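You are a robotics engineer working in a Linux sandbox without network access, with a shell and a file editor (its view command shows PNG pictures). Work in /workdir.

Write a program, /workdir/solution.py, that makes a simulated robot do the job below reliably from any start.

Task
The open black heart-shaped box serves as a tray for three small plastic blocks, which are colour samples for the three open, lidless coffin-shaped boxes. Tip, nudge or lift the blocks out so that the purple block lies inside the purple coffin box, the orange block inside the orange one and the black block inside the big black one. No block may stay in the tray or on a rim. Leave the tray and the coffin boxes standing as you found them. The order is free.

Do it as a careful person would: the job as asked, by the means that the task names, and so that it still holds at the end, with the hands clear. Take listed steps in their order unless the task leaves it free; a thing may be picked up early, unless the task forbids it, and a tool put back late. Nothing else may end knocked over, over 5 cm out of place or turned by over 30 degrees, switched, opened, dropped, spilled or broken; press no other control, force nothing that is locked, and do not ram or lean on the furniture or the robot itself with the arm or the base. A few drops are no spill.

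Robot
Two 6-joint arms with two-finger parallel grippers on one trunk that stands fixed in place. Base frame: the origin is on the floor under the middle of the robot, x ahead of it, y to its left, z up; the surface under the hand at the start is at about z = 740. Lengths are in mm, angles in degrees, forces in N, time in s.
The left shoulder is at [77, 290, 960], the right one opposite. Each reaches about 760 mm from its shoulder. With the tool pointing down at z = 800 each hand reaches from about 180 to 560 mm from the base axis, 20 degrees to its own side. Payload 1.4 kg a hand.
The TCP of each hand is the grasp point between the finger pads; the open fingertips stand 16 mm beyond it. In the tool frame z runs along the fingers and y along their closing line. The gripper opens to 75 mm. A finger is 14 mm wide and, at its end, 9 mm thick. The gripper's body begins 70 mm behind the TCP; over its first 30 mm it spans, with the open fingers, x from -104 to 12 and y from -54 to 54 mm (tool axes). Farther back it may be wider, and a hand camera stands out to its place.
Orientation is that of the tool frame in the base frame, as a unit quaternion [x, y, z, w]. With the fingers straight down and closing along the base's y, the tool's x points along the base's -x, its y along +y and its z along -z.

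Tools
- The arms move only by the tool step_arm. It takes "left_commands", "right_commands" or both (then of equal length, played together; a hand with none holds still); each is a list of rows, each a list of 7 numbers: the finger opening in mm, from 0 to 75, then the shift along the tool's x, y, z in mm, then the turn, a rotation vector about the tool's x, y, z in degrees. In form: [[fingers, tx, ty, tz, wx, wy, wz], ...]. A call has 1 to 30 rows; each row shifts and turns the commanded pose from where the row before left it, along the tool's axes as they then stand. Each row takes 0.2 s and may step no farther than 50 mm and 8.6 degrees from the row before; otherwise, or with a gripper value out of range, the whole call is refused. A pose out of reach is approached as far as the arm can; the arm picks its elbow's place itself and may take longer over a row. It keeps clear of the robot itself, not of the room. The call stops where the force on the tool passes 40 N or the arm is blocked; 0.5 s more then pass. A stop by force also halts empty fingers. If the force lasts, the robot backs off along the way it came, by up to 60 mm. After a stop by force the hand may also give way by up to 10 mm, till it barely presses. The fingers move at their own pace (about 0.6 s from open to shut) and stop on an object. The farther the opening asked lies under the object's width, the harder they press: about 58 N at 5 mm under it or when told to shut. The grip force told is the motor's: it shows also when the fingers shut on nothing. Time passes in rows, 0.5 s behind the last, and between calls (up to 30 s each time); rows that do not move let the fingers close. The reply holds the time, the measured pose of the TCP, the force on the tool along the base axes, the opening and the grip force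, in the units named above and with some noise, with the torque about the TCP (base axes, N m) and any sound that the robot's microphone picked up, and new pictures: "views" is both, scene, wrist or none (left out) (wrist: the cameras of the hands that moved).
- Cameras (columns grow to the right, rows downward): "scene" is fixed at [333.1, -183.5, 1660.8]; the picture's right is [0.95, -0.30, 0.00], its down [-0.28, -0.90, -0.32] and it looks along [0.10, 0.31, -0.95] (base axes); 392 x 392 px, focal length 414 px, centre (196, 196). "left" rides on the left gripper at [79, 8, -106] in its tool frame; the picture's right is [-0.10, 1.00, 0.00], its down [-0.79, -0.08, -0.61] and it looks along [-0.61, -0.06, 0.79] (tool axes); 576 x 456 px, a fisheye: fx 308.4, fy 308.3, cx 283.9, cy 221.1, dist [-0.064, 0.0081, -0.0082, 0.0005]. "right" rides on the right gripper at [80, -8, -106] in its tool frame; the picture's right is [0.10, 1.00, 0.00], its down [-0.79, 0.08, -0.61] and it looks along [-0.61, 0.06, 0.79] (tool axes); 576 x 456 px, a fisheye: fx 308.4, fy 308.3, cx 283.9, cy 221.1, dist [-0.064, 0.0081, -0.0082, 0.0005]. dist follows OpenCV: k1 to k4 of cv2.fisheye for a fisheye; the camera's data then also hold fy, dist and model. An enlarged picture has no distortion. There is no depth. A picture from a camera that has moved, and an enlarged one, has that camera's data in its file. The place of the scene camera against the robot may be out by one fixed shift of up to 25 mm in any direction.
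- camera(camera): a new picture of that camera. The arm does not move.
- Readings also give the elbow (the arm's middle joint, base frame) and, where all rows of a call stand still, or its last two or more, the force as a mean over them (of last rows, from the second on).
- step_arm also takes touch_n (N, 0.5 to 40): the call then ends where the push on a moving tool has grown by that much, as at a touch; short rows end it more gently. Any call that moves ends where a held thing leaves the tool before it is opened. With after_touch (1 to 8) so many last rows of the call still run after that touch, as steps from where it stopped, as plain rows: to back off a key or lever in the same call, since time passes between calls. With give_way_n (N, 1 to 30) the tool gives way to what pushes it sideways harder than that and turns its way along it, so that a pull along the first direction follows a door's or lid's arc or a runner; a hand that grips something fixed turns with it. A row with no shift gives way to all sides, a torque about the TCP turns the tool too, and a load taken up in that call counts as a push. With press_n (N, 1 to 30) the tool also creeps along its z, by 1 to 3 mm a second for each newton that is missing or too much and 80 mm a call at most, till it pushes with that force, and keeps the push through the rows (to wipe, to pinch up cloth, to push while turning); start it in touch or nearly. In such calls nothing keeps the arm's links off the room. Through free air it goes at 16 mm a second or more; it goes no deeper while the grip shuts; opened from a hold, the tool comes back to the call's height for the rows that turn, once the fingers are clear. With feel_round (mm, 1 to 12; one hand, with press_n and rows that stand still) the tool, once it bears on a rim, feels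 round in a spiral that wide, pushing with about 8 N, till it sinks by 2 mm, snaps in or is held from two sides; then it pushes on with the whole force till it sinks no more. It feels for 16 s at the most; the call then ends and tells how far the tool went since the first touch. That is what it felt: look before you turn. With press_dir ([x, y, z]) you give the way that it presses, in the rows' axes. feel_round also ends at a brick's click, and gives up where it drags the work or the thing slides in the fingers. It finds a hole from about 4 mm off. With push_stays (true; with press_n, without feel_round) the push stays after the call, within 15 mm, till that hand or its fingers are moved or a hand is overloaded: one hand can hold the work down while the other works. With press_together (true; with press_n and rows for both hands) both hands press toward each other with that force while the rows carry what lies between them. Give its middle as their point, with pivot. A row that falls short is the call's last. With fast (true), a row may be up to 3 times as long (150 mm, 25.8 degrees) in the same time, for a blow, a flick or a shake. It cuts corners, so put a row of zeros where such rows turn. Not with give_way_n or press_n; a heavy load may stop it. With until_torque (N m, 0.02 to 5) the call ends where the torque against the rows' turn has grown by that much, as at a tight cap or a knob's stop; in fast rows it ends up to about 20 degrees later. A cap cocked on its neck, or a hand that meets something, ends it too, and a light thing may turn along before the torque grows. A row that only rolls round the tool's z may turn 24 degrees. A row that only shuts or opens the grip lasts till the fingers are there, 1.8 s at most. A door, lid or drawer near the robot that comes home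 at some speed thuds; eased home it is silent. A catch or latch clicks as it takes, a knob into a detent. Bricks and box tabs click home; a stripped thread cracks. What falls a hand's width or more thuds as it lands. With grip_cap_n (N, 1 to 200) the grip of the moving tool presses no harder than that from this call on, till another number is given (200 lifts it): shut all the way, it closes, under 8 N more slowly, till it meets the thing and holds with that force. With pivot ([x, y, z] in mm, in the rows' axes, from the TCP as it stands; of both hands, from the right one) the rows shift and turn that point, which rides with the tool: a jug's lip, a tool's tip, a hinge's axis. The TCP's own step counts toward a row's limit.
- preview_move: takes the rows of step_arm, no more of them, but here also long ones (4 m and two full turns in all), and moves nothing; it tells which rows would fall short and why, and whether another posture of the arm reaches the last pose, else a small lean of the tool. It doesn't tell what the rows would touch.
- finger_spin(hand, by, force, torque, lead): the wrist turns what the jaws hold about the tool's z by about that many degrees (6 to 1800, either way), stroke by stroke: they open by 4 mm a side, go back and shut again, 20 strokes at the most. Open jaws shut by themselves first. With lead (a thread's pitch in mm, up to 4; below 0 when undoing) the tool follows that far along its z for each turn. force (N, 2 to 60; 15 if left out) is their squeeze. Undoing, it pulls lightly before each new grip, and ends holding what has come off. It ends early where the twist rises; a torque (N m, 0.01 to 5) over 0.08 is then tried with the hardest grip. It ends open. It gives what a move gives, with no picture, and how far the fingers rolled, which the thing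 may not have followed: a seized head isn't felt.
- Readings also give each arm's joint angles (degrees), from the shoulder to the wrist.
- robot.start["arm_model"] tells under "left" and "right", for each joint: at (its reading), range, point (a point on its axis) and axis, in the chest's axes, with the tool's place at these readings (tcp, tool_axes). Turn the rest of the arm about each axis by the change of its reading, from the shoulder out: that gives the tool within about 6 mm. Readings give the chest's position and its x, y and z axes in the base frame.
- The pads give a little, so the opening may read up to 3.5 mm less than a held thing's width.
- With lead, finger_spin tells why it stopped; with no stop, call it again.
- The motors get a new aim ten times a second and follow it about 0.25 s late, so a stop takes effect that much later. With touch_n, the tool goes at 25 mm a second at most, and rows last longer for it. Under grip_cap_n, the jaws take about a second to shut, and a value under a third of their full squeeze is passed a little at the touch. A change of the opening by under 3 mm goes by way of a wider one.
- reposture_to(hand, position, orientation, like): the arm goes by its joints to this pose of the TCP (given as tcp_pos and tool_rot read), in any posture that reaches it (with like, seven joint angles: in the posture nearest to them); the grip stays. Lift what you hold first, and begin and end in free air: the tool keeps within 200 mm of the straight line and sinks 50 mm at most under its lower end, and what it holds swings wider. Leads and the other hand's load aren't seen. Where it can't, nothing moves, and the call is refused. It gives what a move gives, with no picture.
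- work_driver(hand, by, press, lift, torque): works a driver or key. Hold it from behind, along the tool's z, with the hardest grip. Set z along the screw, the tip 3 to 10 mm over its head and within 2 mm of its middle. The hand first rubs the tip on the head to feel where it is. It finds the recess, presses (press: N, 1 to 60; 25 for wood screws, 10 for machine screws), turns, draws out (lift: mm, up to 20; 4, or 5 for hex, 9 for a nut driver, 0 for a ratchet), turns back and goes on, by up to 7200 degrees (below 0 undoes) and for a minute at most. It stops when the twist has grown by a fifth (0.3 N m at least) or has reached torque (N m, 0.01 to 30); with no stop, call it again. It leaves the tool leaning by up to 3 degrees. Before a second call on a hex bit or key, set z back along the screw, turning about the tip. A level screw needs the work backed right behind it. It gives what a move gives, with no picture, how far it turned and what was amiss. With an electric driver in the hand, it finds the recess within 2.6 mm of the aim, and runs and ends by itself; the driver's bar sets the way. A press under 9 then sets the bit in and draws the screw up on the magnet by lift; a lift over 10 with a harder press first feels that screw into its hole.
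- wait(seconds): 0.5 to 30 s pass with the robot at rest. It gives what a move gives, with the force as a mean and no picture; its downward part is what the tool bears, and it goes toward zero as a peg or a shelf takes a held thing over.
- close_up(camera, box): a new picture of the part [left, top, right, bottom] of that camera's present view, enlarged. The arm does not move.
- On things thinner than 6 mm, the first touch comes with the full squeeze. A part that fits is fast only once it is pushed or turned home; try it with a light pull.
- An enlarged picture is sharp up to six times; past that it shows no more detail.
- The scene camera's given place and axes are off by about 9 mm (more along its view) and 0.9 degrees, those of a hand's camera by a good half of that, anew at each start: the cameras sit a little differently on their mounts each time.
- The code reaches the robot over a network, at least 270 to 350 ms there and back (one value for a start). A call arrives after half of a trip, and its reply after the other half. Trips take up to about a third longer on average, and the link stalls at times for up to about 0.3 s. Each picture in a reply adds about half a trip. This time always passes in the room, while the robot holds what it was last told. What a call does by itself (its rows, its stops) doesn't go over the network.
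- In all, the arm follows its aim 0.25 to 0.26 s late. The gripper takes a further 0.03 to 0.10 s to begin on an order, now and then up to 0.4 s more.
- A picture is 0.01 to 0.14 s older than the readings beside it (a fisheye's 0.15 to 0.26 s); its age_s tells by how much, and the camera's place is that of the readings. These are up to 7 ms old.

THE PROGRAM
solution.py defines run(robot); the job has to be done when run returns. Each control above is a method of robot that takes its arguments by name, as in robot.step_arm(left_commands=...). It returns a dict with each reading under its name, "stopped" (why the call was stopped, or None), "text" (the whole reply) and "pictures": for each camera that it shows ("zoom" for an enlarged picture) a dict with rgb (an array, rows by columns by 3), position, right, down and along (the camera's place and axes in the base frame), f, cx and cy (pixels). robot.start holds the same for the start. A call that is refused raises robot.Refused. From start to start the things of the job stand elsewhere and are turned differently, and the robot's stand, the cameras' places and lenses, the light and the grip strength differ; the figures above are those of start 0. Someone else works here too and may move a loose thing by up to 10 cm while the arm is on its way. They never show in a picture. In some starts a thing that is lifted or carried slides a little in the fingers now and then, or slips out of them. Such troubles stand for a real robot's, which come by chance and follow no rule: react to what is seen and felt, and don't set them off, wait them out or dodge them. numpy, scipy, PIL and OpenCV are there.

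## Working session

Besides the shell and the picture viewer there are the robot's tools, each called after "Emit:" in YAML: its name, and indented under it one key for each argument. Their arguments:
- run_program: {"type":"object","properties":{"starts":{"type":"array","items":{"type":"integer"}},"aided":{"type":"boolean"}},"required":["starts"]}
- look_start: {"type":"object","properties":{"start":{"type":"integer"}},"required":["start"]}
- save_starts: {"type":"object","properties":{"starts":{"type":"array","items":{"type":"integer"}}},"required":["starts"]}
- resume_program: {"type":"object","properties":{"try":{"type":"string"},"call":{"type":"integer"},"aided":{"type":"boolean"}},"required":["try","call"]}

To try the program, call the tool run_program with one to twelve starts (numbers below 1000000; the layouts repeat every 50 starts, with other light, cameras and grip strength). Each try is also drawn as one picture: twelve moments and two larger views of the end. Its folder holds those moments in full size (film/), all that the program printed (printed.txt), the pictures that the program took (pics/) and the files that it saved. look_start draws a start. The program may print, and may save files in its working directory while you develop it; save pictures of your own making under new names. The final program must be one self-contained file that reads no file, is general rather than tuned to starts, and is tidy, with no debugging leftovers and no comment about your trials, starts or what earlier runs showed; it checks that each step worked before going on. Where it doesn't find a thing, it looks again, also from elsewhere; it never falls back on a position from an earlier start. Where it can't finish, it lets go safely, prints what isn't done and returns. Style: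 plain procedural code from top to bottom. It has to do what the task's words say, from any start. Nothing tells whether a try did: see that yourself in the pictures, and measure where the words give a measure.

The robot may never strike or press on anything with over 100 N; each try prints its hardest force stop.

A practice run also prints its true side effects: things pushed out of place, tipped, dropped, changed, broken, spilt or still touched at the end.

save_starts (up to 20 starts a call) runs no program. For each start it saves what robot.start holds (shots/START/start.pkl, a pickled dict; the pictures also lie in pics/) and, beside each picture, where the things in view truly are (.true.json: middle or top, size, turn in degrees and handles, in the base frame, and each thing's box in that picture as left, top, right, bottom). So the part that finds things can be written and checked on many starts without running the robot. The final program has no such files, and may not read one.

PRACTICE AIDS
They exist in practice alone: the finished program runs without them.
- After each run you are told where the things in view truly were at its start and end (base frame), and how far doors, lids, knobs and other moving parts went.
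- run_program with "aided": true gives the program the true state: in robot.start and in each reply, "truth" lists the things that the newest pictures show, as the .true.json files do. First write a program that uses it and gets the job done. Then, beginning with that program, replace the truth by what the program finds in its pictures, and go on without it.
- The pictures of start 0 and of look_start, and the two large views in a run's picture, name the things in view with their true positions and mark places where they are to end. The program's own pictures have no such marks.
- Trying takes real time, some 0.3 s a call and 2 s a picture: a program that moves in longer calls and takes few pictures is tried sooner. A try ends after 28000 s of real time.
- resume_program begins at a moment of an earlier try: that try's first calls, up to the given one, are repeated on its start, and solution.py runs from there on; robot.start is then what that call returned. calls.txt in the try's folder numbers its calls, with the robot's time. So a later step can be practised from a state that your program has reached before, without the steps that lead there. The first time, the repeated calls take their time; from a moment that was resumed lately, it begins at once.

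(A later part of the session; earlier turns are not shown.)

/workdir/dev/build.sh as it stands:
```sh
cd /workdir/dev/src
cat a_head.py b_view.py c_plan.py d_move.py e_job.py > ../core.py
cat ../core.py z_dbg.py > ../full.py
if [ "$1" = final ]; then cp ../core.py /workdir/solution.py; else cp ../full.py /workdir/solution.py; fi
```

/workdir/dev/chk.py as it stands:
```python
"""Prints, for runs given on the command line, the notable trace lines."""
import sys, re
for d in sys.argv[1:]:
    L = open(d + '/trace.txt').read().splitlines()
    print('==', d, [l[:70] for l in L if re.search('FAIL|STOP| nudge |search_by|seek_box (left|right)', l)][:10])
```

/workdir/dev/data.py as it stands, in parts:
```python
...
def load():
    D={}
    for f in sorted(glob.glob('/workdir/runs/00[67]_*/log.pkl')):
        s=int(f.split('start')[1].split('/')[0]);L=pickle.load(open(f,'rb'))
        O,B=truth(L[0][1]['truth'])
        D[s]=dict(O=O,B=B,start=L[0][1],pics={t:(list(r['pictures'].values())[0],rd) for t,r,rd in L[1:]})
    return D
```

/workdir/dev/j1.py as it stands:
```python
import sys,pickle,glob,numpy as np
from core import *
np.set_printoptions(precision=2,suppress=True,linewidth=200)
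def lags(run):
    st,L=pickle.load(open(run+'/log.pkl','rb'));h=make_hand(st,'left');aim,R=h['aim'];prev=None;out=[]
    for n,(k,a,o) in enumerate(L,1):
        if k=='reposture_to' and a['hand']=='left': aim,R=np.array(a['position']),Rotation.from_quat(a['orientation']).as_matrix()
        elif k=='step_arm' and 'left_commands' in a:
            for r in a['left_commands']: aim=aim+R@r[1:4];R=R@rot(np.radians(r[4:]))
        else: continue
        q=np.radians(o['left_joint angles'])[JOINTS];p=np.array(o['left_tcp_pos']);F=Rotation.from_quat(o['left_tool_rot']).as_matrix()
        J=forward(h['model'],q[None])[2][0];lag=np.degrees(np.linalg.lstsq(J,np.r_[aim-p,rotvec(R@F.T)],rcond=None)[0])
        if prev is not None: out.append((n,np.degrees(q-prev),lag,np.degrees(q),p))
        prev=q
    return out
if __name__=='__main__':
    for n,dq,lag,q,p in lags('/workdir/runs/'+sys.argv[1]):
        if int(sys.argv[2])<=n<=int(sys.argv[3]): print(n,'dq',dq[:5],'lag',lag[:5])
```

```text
truly, at the end (base frame, mm): broken-off print support middle [605.0, -42.0, 748.0], turned -65.0 degrees; coffin box middle [589.0, -54.0, 759.0], turned -45.0 degrees; broken-off print support middle [609.0, 123.0, 748.0], turned -26.0 degrees; small coffin box middle [618.0, 111.0, 755.0], turned 50.0 degrees; broken-off print support middle [367.0, -81.0, 748.0], turned -50.0 degrees; small coffin box middle [357.0, -98.0, 755.0], turned -43.0 degrees; right dust flap of the large white mailer box middle [467.0, -364.0, 844.0], turned to 125.0 degrees (shut 0.0, open 200.0); right dust flap of the brown mailer box middle [412.0, -547.0, 810.0], turned to 96.0 degrees (shut 0.0, open 200.0); lid of the large white mailer box middle [554.0, -256.0, 817.0], turned to 192.4 degrees (shut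 0.0, open 205.0); tuck of the brown mailer box middle [503.0, -551.0, 884.0], turned to 78.0 degrees (shut 0.0, open 90.0); power key of the postal scale middle [261.0, -537.0, 759.0], slid to -0.0 (shut 0.0, open 2.0); large white mailer box middle [559.0, -361.0, 794.0], turned -177.0 degrees; small coffin box lid middle [128.0, -407.0, 745.0], turned -135.0 degrees; tuck of the large white mailer box middle [551.0, -196.0, 806.0], turned to 86.0 degrees (shut 0.0, open 90.0); lid of the brown mailer box middle [496.0, -558.0, 834.0], turned to 104.0 degrees (shut 0.0, open 205.0); gridded measuring board middle [551.0, -317.0, 752.0], turned -130.0 degrees
truly, parts that move: tuck of the large white mailer box turns from 0 (shut) to 90 (open) degrees: 86 at the start, 86 to 86 on the way, 86 at the end; right dust flap of the large white mailer box turns from 0 (shut) to 200 (open) degrees: 125 at the start, 125 to 125 on the way, 125 at the end; lid of the large white mailer box turns from 0 (shut) to 205 (open) degrees: 192.4 at the start, 192.4 to 192.4 on the way, 192.4 at the end; left dust flap of the large white mailer box turns from 0 (shut) to 200 (open) degrees: 96 at the start, 96 to 96 on the way, 96 at the end; right dust flap of the brown mailer box turns from 0 (shut) to 200 (open) degrees: 96 at the start, 96 to 96 on the way, 96 at the end; tuck of the brown mailer box turns from 0 (shut) to 90 (open) degrees: 78 at the start, 78 to 78 on the way, 78 at the end; power key of the postal scale slides from 0 (shut) to 2 (open) mm: -0 at the start, -0 to -0 on the way, -0 at the end; lid of the brown mailer box turns from 0 (shut) to 205 (open) degrees: 104 at the start, 104 to 104 on the way, 104 at the end
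The purple block is seen in its coffin box.
The orange block is seen in its coffin box.
The black block is seen in its coffin box.
fails: []

start 123: the program ran to its end; ended at 390 s after 124 calls; force stops 0; side effects: none; picture: runs/019_start123/film.png
truly, at the start (base frame, mm): broken-off print support middle [523.0, 14.0, 748.0], turned -45.0 degrees; coffin box middle [625.0, -89.0, 759.0], turned -45.0 degrees; broken-off print support middle [559.0, 7.0, 748.0], turned -45.0 degrees; small coffin box middle [659.0, 30.0, 755.0], turned -135.0 degrees; broken-off print support middle [530.0, -21.0, 748.0], turned -45.0 degrees; small coffin box middle [422.0, -77.0, 755.0], turned -164.0 degrees; right dust flap of the large white mailer box middle [502.0, -399.0, 844.0], turned to 125.0 degrees (shut 0.0, open 200.0); tuck of the large white mailer box middle [586.0, -232.0, 806.0], turned to 86.0 degrees (shut 0.0, open 90.0); lid of the large white mailer box middle [589.0, -291.0, 817.0], turned to 192.4 degrees (shut 0.0, open 205.0); heart box middle [531.0, 8.0, 761.0], turned -135.0 degrees; steel rod middle [599.0, -178.0, 744.0], turned -135.0 degrees; large white mailer box middle [594.0, -397.0, 794.0], turned -177.0 degrees; gridded measuring board middle [587.0, -352.0, 752.0], turned -130.0 degrees; small coffin box lid middle [164.0, -442.0, 745.0], turned -135.0 degrees; left dust flap of the large white mailer box middle [676.0, -391.0, 848.0], turned to 96.0 degrees (shut 0.0, open 200.0); right dust flap of the brown mailer box middle [447.0, -583.0, 810.0], turned to 96.0 degrees (shut 0.0, open 200.0)
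truly, at the end (base frame, mm): broken-off print support middle [638.0, -73.0, 748.0], turned 55.0 degrees; coffin box middle [625.0, -89.0, 759.0], turned -45.0 degrees; broken-off print support middle [676.0, 17.0, 748.0], turned -35.0 degrees; small coffin box middle [659.0, 30.0, 755.0], turned -135.0 degrees; broken-off print support middle [427.0, -90.0, 748.0], turned -74.0 degrees; small coffin box middle [422.0, -77.0, 755.0], turned -164.0 degrees; right dust flap of the large white mailer box middle [502.0, -399.0, 844.0], turned to 125.0 degrees (shut 0.0, open 200.0); small coffin box lid middle [164.0, -442.0, 745.0], turned -135.0 degrees; lid of the large white mailer box middle [589.0, -291.0, 817.0], turned to 192.4 degrees (shut 0.0, open 205.0); right dust flap of the brown mailer box middle [447.0, -583.0, 810.0], turned to 96.0 degrees (shut 0.0, open 200.0); power key of the postal scale middle [296.0, -572.0, 759.0], slid to -0.0 (shut 0.0, open 2.0); tuck of the large white mailer box middle [586.0, -232.0, 806.0], turned to 86.0 degrees (shut 0.0, open 90.0); tuck of the brown mailer box middle [538.0, -586.0, 884.0], turned to 78.0 degrees (shut 0.0, open 90.0); large white mailer box middle [594.0, -397.0, 794.0], turned -177.0 degrees; gridded measuring board middle [587.0, -352.0, 752.0], turned -130.0 degrees; lid of the brown mailer box middle [532.0, -593.0, 834.0], turned to 104.0 degrees (shut 0.0, open 205.0)
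truly, parts that move: right dust flap of the large white mailer box turns from 0 (shut) to 200 (open) degrees: 125 at the start, 125 to 125 on the way, 125 at the end; tuck of the large white mailer box turns from 0 (shut) to 90 (open) degrees: 86 at the start, 86 to 86 on the way, 86 at the end; lid of the large white mailer box turns from 0 (shut) to 205 (open) degrees: 192.4 at the start, 192.4 to 192.4 on the way, 192.4 at the end; left dust flap of the large white mailer box turns from 0 (shut) to 200 (open) degrees: 96 at the start, 96 to 96 on the way, 96 at the end; right dust flap of the brown mailer box turns from 0 (shut) to 200 (open) degrees: 96 at the start, 96 to 96 on the way, 96 at the end; power key of the postal scale slides from 0 (shut) to 2 (open) mm: -0 at the start, -0 to -0 on the way, -0 at the end; tuck of the brown mailer box turns from 0 (shut) to 90 (open) degrees: 78 at the start, 78 to 78 on the way, 78 at the end; lid of the brown mailer box turns from 0 (shut) to 205 (open) degrees: 104 at the start, 104 to 104 on the way, 104 at the end
The purple block is seen in its coffin box.
The orange block is seen in its coffin box.
The black block is seen in its coffin box.
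fails: []

start 124: the program ran to its end; ended at 382 s after 117 calls; force stops 0; side effects: none; picture: runs/019_start124/film.png
truly, at the start (base frame, mm): broken-off print support middle [488.0, 50.0, 748.0], turned -45.0 degrees; coffin box middle [589.0, -53.0, 759.0], turned -45.0 degrees; broken-off print support middle [523.0, 43.0, 748.0], turned -45.0 degrees; small coffin box middle [618.0, 94.0, 755.0], turned 66.0 degrees; broken-off print support middle [495.0, 14.0, 748.0], turned -45.0 degrees; small coffin box middle [396.0, -57.0, 755.0], turned -37.0 degrees; tuck of the large white mailer box middle [551.0, -196.0, 806.0], turned to 86.0 degrees (shut 0.0, open 90.0); lid of the large white mailer box middle [554.0, -256.0, 817.0], turned to 192.4 degrees (shut 0.0, open 205.0); right dust flap of the large white mailer box middle [467.0, -363.0, 844.0], turned to 125.0 degrees (shut 0.0, open 200.0); heart box middle [496.0, 43.0, 761.0], turned -135.0 degrees; steel rod middle [563.0, -142.0, 744.0], turned -135.0 degrees; gridded measuring board middle [551.0, -317.0, 752.0], turned -130.0 degrees; large white mailer box middle [559.0, -361.0, 794.0], turned -177.0 degrees; small coffin box lid middle [128.0, -407.0, 745.0], turned -135.0 degrees; left dust flap of the large white mailer box middle [640.0, -355.0, 848.0], turned to 96.0 degrees (shut 0.0, open 200.0); sticky note pack middle [676.0, 167.0, 744.0], turned -135.0 degrees
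truly, at the end (base frame, mm): broken-off print support middle [620.0, -48.0, 748.0], turned -30.0 degrees; coffin box middle [589.0, -53.0, 759.0], turned -45.0 degrees; broken-off print support middle [610.0, 100.0, 748.0], turned -16.0 degrees; small coffin box middle [617.0, 93.0, 755.0], turned 67.0 degrees; broken-off print support middle [404.0, -46.0, 748.0], turned -24.0 degrees; small coffin box middle [397.0, -57.0, 755.0], turned -37.0 degrees; right dust flap of the large white mailer box middle [467.0, -363.0, 844.0], turned to 125.0 degrees (shut 0.0, open 200.0); right dust flap of the brown mailer box middle [412.0, -547.0, 810.0], turned to 96.0 degrees (shut 0.0, open 200.0); tuck of the brown mailer box middle [503.0, -551.0, 884.0], turned to 78.0 degrees (shut 0.0, open 90.0); lid of the large white mailer box middle [554.0, -256.0, 817.0], turned to 192.4 degrees (shut 0.0, open 205.0); power key of the postal scale middle [261.0, -537.0, 759.0], slid to -0.0 (shut 0.0, open 2.0); large white mailer box middle [559.0, -361.0, 794.0], turned -177.0 degrees; small coffin box lid middle [128.0, -407.0, 745.0], turned -135.0 degrees; lid of the brown mailer box middle [496.0, -558.0, 834.0], turned to 104.0 degrees (shut 0.0, open 205.0); tuck of the large white mailer box middle [551.0, -196.0, 806.0], turned to 86.0 degrees (shut 0.0, open 90.0); gridded measuring board middle [551.0, -317.0, 752.0], turned -130.0 degrees
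truly, parts that move: tuck of the large white mailer box turns from 0 (shut) to 90 (open) degrees: 86 at the start, 86 to 86 on the way, 86 at the end; lid of the large white mailer box turns from 0 (shut) to 205 (open) degrees: 192.4 at the start, 192.4 to 192.4 on the way, 192.4 at the end; right dust flap of the large white mailer box turns from 0 (shut) to 200 (open) degrees: 125 at the start, 125 to 125 on the way, 125 at the end; left dust flap of the large white mailer box turns from 0 (shut) to 200 (open) degrees: 96 at the start, 96 to 96 on the way, 96 at the end; right dust flap of the brown mailer box turns from 0 (shut) to 200 (open) degrees: 96 at the start, 96 to 96 on the way, 96 at the end; tuck of the brown mailer box turns from 0 (shut) to 90 (open) degrees: 78 at the start, 78 to 78 on the way, 78 at the end; power key of the postal scale slides from 0 (shut) to 2 (open) mm: -0 at the start, -0 to -0 on the way, -0 at the end; lid of the brown mailer box turns from 0 (shut) to 205 (open) degrees: 104 at the start, 104 to 104 on the way, 104 at the end
The purple block is seen in its coffin box.
The orange block is seen in its coffin box.
The black block is seen in its coffin box.
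fails: []

start 125: the program ran to its end; ended at 346 s after 107 calls; force stops 0; side effects: none; picture: runs/019_start125/film.png
truly, at the start (base frame, mm): broken-off print support middle [488.0, 49.0, 748.0], turned -45.0 degrees; coffin box middle [589.0, -54.0, 759.0], turned -45.0 degrees; broken-off print support middle [523.0, 42.0, 748.0], turned -45.0 degrees; small coffin box middle [605.0, 90.0, 755.0], turned -131.0 degrees; broken-off print support middle [495.0, 14.0, 748.0], turned -45.0 degrees; small coffin box middle [375.0, -66.0, 755.0], turned -49.0 degrees; tuck of the large white mailer box middle [551.0, -196.0, 806.0], turned to 86.0 degrees (shut 0.0, open 90.0); heart box middle [496.0, 43.0, 761.0], turned -135.0 degrees; lid of the large white mailer box middle [554.0, -256.0, 817.0], turned to 192.4 degrees (shut 0.0, open 205.0); right dust flap of the large white mailer box middle [467.0, -364.0, 844.0], turned to 125.0 degrees (shut 0.0, open 200.0); steel rod middle [563.0, -142.0, 744.0], turned -135.0 degrees; gridded measuring board middle [551.0, -317.0, 752.0], turned -130.0 degrees; large white mailer box middle [559.0, -361.0, 794.0], turned -177.0 degrees; small coffin box lid middle [128.0, -407.0, 745.0], turned -135.0 degrees; left dust flap of the large white mailer box middle [640.0, -355.0, 848.0], turned to 96.0 degrees (shut 0.0, open 200.0)
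truly, at the end (base frame, mm): broken-off print support middle [606.0, -43.0, 748.0], turned -50.0 degrees; coffin box middle [589.0, -52.0, 759.0], turned -44.0 degrees; broken-off print support middle [625.0, 71.0, 748.0], turned -32.0 degrees; small coffin box middle [605.0, 90.0, 755.0], turned -131.0 degrees; broken-off print support middle [388.0, -57.0, 748.0], turned -33.0 degrees; small coffin box middle [375.0, -66.0, 755.0], turned -49.0 degrees; right dust flap of the large white mailer box middle [467.0, -364.0, 844.0], turned to 125.0 degrees (shut 0.0, open 200.0); right dust flap of the brown mailer box middle [412.0, -547.0, 810.0], turned to 96.0 degrees (shut 0.0, open 200.0); tuck of the brown mailer box middle [503.0, -551.0, 884.0], turned to 78.0 degrees (shut 0.0, open 90.0); lid of the large white mailer box middle [554.0, -256.0, 817.0], turned to 192.4 degrees (shut 0.0, open 205.0); power key of the postal scale middle [261.0, -537.0, 759.0], slid to -0.0 (shut 0.0, open 2.0); large white mailer box middle [559.0, -361.0, 794.0], turned -177.0 degrees; small coffin box lid middle [128.0, -407.0, 745.0], turned -135.0 degrees; lid of the brown mailer box middle [496.0, -558.0, 834.0], turned to 104.0 degrees (shut 0.0, open 205.0); tuck of the large white mailer box middle [551.0, -196.0, 806.0], turned to 86.0 degrees (shut 0.0, open 90.0); gridded measuring board middle [551.0, -317.0, 752.0], turned -130.0 degrees
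truly, parts that move: tuck of the large white mailer box turns from 0 (shut) to 90 (open) degrees: 86 at the start, 86 to 86 on the way, 86 at the end; lid of the large white mailer box turns from 0 (shut) to 205 (open) degrees: 192.4 at the start, 192.4 to 192.4 on the way, 192.4 at the end; right dust flap of the large white mailer box turns from 0 (shut) to 200 (open) degrees: 125 at the start, 125 to 125 on the way, 125 at the end; left dust flap of the large white mailer box turns from 0 (shut) to 200 (open) degrees: 96 at the start, 96 to 96 on the way, 96 at the end; right dust flap of the brown mailer box turns from 0 (shut) to 200 (open) degrees: 96 at the start, 96 to 96 on the way, 96 at the end; tuck of the brown mailer box turns from 0 (shut) to 90 (open) degrees: 78 at the start, 78 to 78 on the way, 78 at the end; power key of the postal scale slides from 0 (shut) to 2 (open) mm: -0 at the start, -0 to -0 on the way, -0 at the end; lid of the brown mailer box turns from 0 (shut) to 205 (open) degrees: 104 at the start, 104 to 104 on the way, 104 at the end
The purple block is seen in its coffin box.
The orange block is seen in its coffin box.
The black block is seen in its coffin box.
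fails: []

start 126: the program ran to its end; ended at 333 s after 95 calls; force stops 0; side effects: none; picture: runs/019_start126/film.png
truly, at the start (base frame, mm): broken-off print support middle [488.0, 49.0, 748.0], turned -45.0 degrees; coffin box middle [589.0, -54.0, 759.0], turned -45.0 degrees; broken-off print support middle [523.0, 42.0, 748.0], turned -45.0 degrees; small coffin box middle [568.0, 144.0, 755.0], turned -128.0 degrees; broken-off print support middle [495.0, 14.0, 748.0], turned -45.0 degrees; small coffin box middle [325.0, -113.0, 755.0], turned -26.0 degrees; heart box middle [496.0, 43.0, 761.0], turned -135.0 degrees; right dust flap of the large white mailer box middle [467.0, -364.0, 844.0], turned to 125.0 degrees (shut 0.0, open 200.0); tuck of the large white mailer box middle [551.0, -196.0, 806.0], turned to 86.0 degrees (shut 0.0, open 90.0); lid of the large white mailer box middle [554.0, -256.0, 817.0], turned to 192.4 degrees (shut 0.0, open 205.0); steel rod middle [563.0, -142.0, 744.0], turned -135.0 degrees; small coffin box lid middle [128.0, -407.0, 745.0], turned -135.0 degrees
truly, at the end (base frame, mm): broken-off print support middle [615.0, -46.0, 748.0], turned -38.0 degrees; coffin box middle [589.0, -54.0, 759.0], turned -45.0 degrees; broken-off print support middle [577.0, 137.0, 748.0], turned -30.0 degrees; small coffin box middle [568.0, 144.0, 755.0], turned -128.0 degrees; broken-off print support middle [338.0, -97.0, 748.0], turned -152.0 degrees; small coffin box middle [325.0, -113.0, 755.0], turned -26.0 degrees; right dust flap of the large white mailer box middle [467.0, -364.0, 844.0], turned to 125.0 degrees (shut 0.0, open 200.0); right dust flap of the brown mailer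 box middle [412.0, -547.0, 810.0], turned to 96.0 degrees (shut 0.0, open 200.0); lid of the large white mailer box middle [554.0, -256.0, 817.0], turned to 192.4 degrees (shut 0.0, open 205.0); tuck of the brown mailer box middle [503.0, -551.0, 884.0], turned to 78.0 degrees (shut 0.0, open 90.0); power key of the postal scale middle [261.0, -537.0, 759.0], slid to -0.0 (shut 0.0, open 2.0); large white mailer box middle [559.0, -361.0, 794.0], turned -177.0 degrees; small coffin box lid middle [128.0, -407.0, 745.0], turned -135.0 degrees; tuck of the large white mailer box middle [551.0, -196.0, 806.0], turned to 86.0 degrees (shut 0.0, open 90.0); lid of the brown mailer box middle [496.0, -558.0, 834.0], turned to 104.0 degrees (shut 0.0, open 205.0); gridded measuring board middle [551.0, -317.0, 752.0], turned -130.0 degrees
truly, parts that move: right dust flap of the large white mailer box turns from 0 (shut) to 200 (open) degrees: 125 at the start, 125 to 125 on the way, 125 at the end; tuck of the large white mailer box turns from 0 (shut) to 90 (open) degrees: 86 at the start, 86 to 86 on the way, 86 at the end; lid of the large white mailer box turns from 0 (shut) to 205 (open) degrees: 192.4 at the start, 192.4 to 192.4 on the way, 192.4 at the end; right dust flap of the brown mailer box turns from 0 (shut) to 200 (open) degrees: 96 at the start, 96 to 96 on the way, 96 at the end; tuck of the brown mailer box turns from 0 (shut) to 90 (open) degrees: 78 at the start, 78 to 78 on the way, 78 at the end; power key of the postal scale slides from 0 (shut) to 2 (open) mm: -0 at the start, -0 to -0 on the way, -0 at the end; lid of the brown mailer box turns from 0 (shut) to 205 (open) degrees: 104 at the start, 104 to 104 on the way, 104 at the end; pill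 case lid turns from 0 (shut) to 115 (open) degrees: -0 at the start, -0 to -0 on the way, -0 at the end
The purple block is seen in its coffin box.
The orange block is seen in its coffin box.
The black block is seen in its coffin box.
fails: []
```

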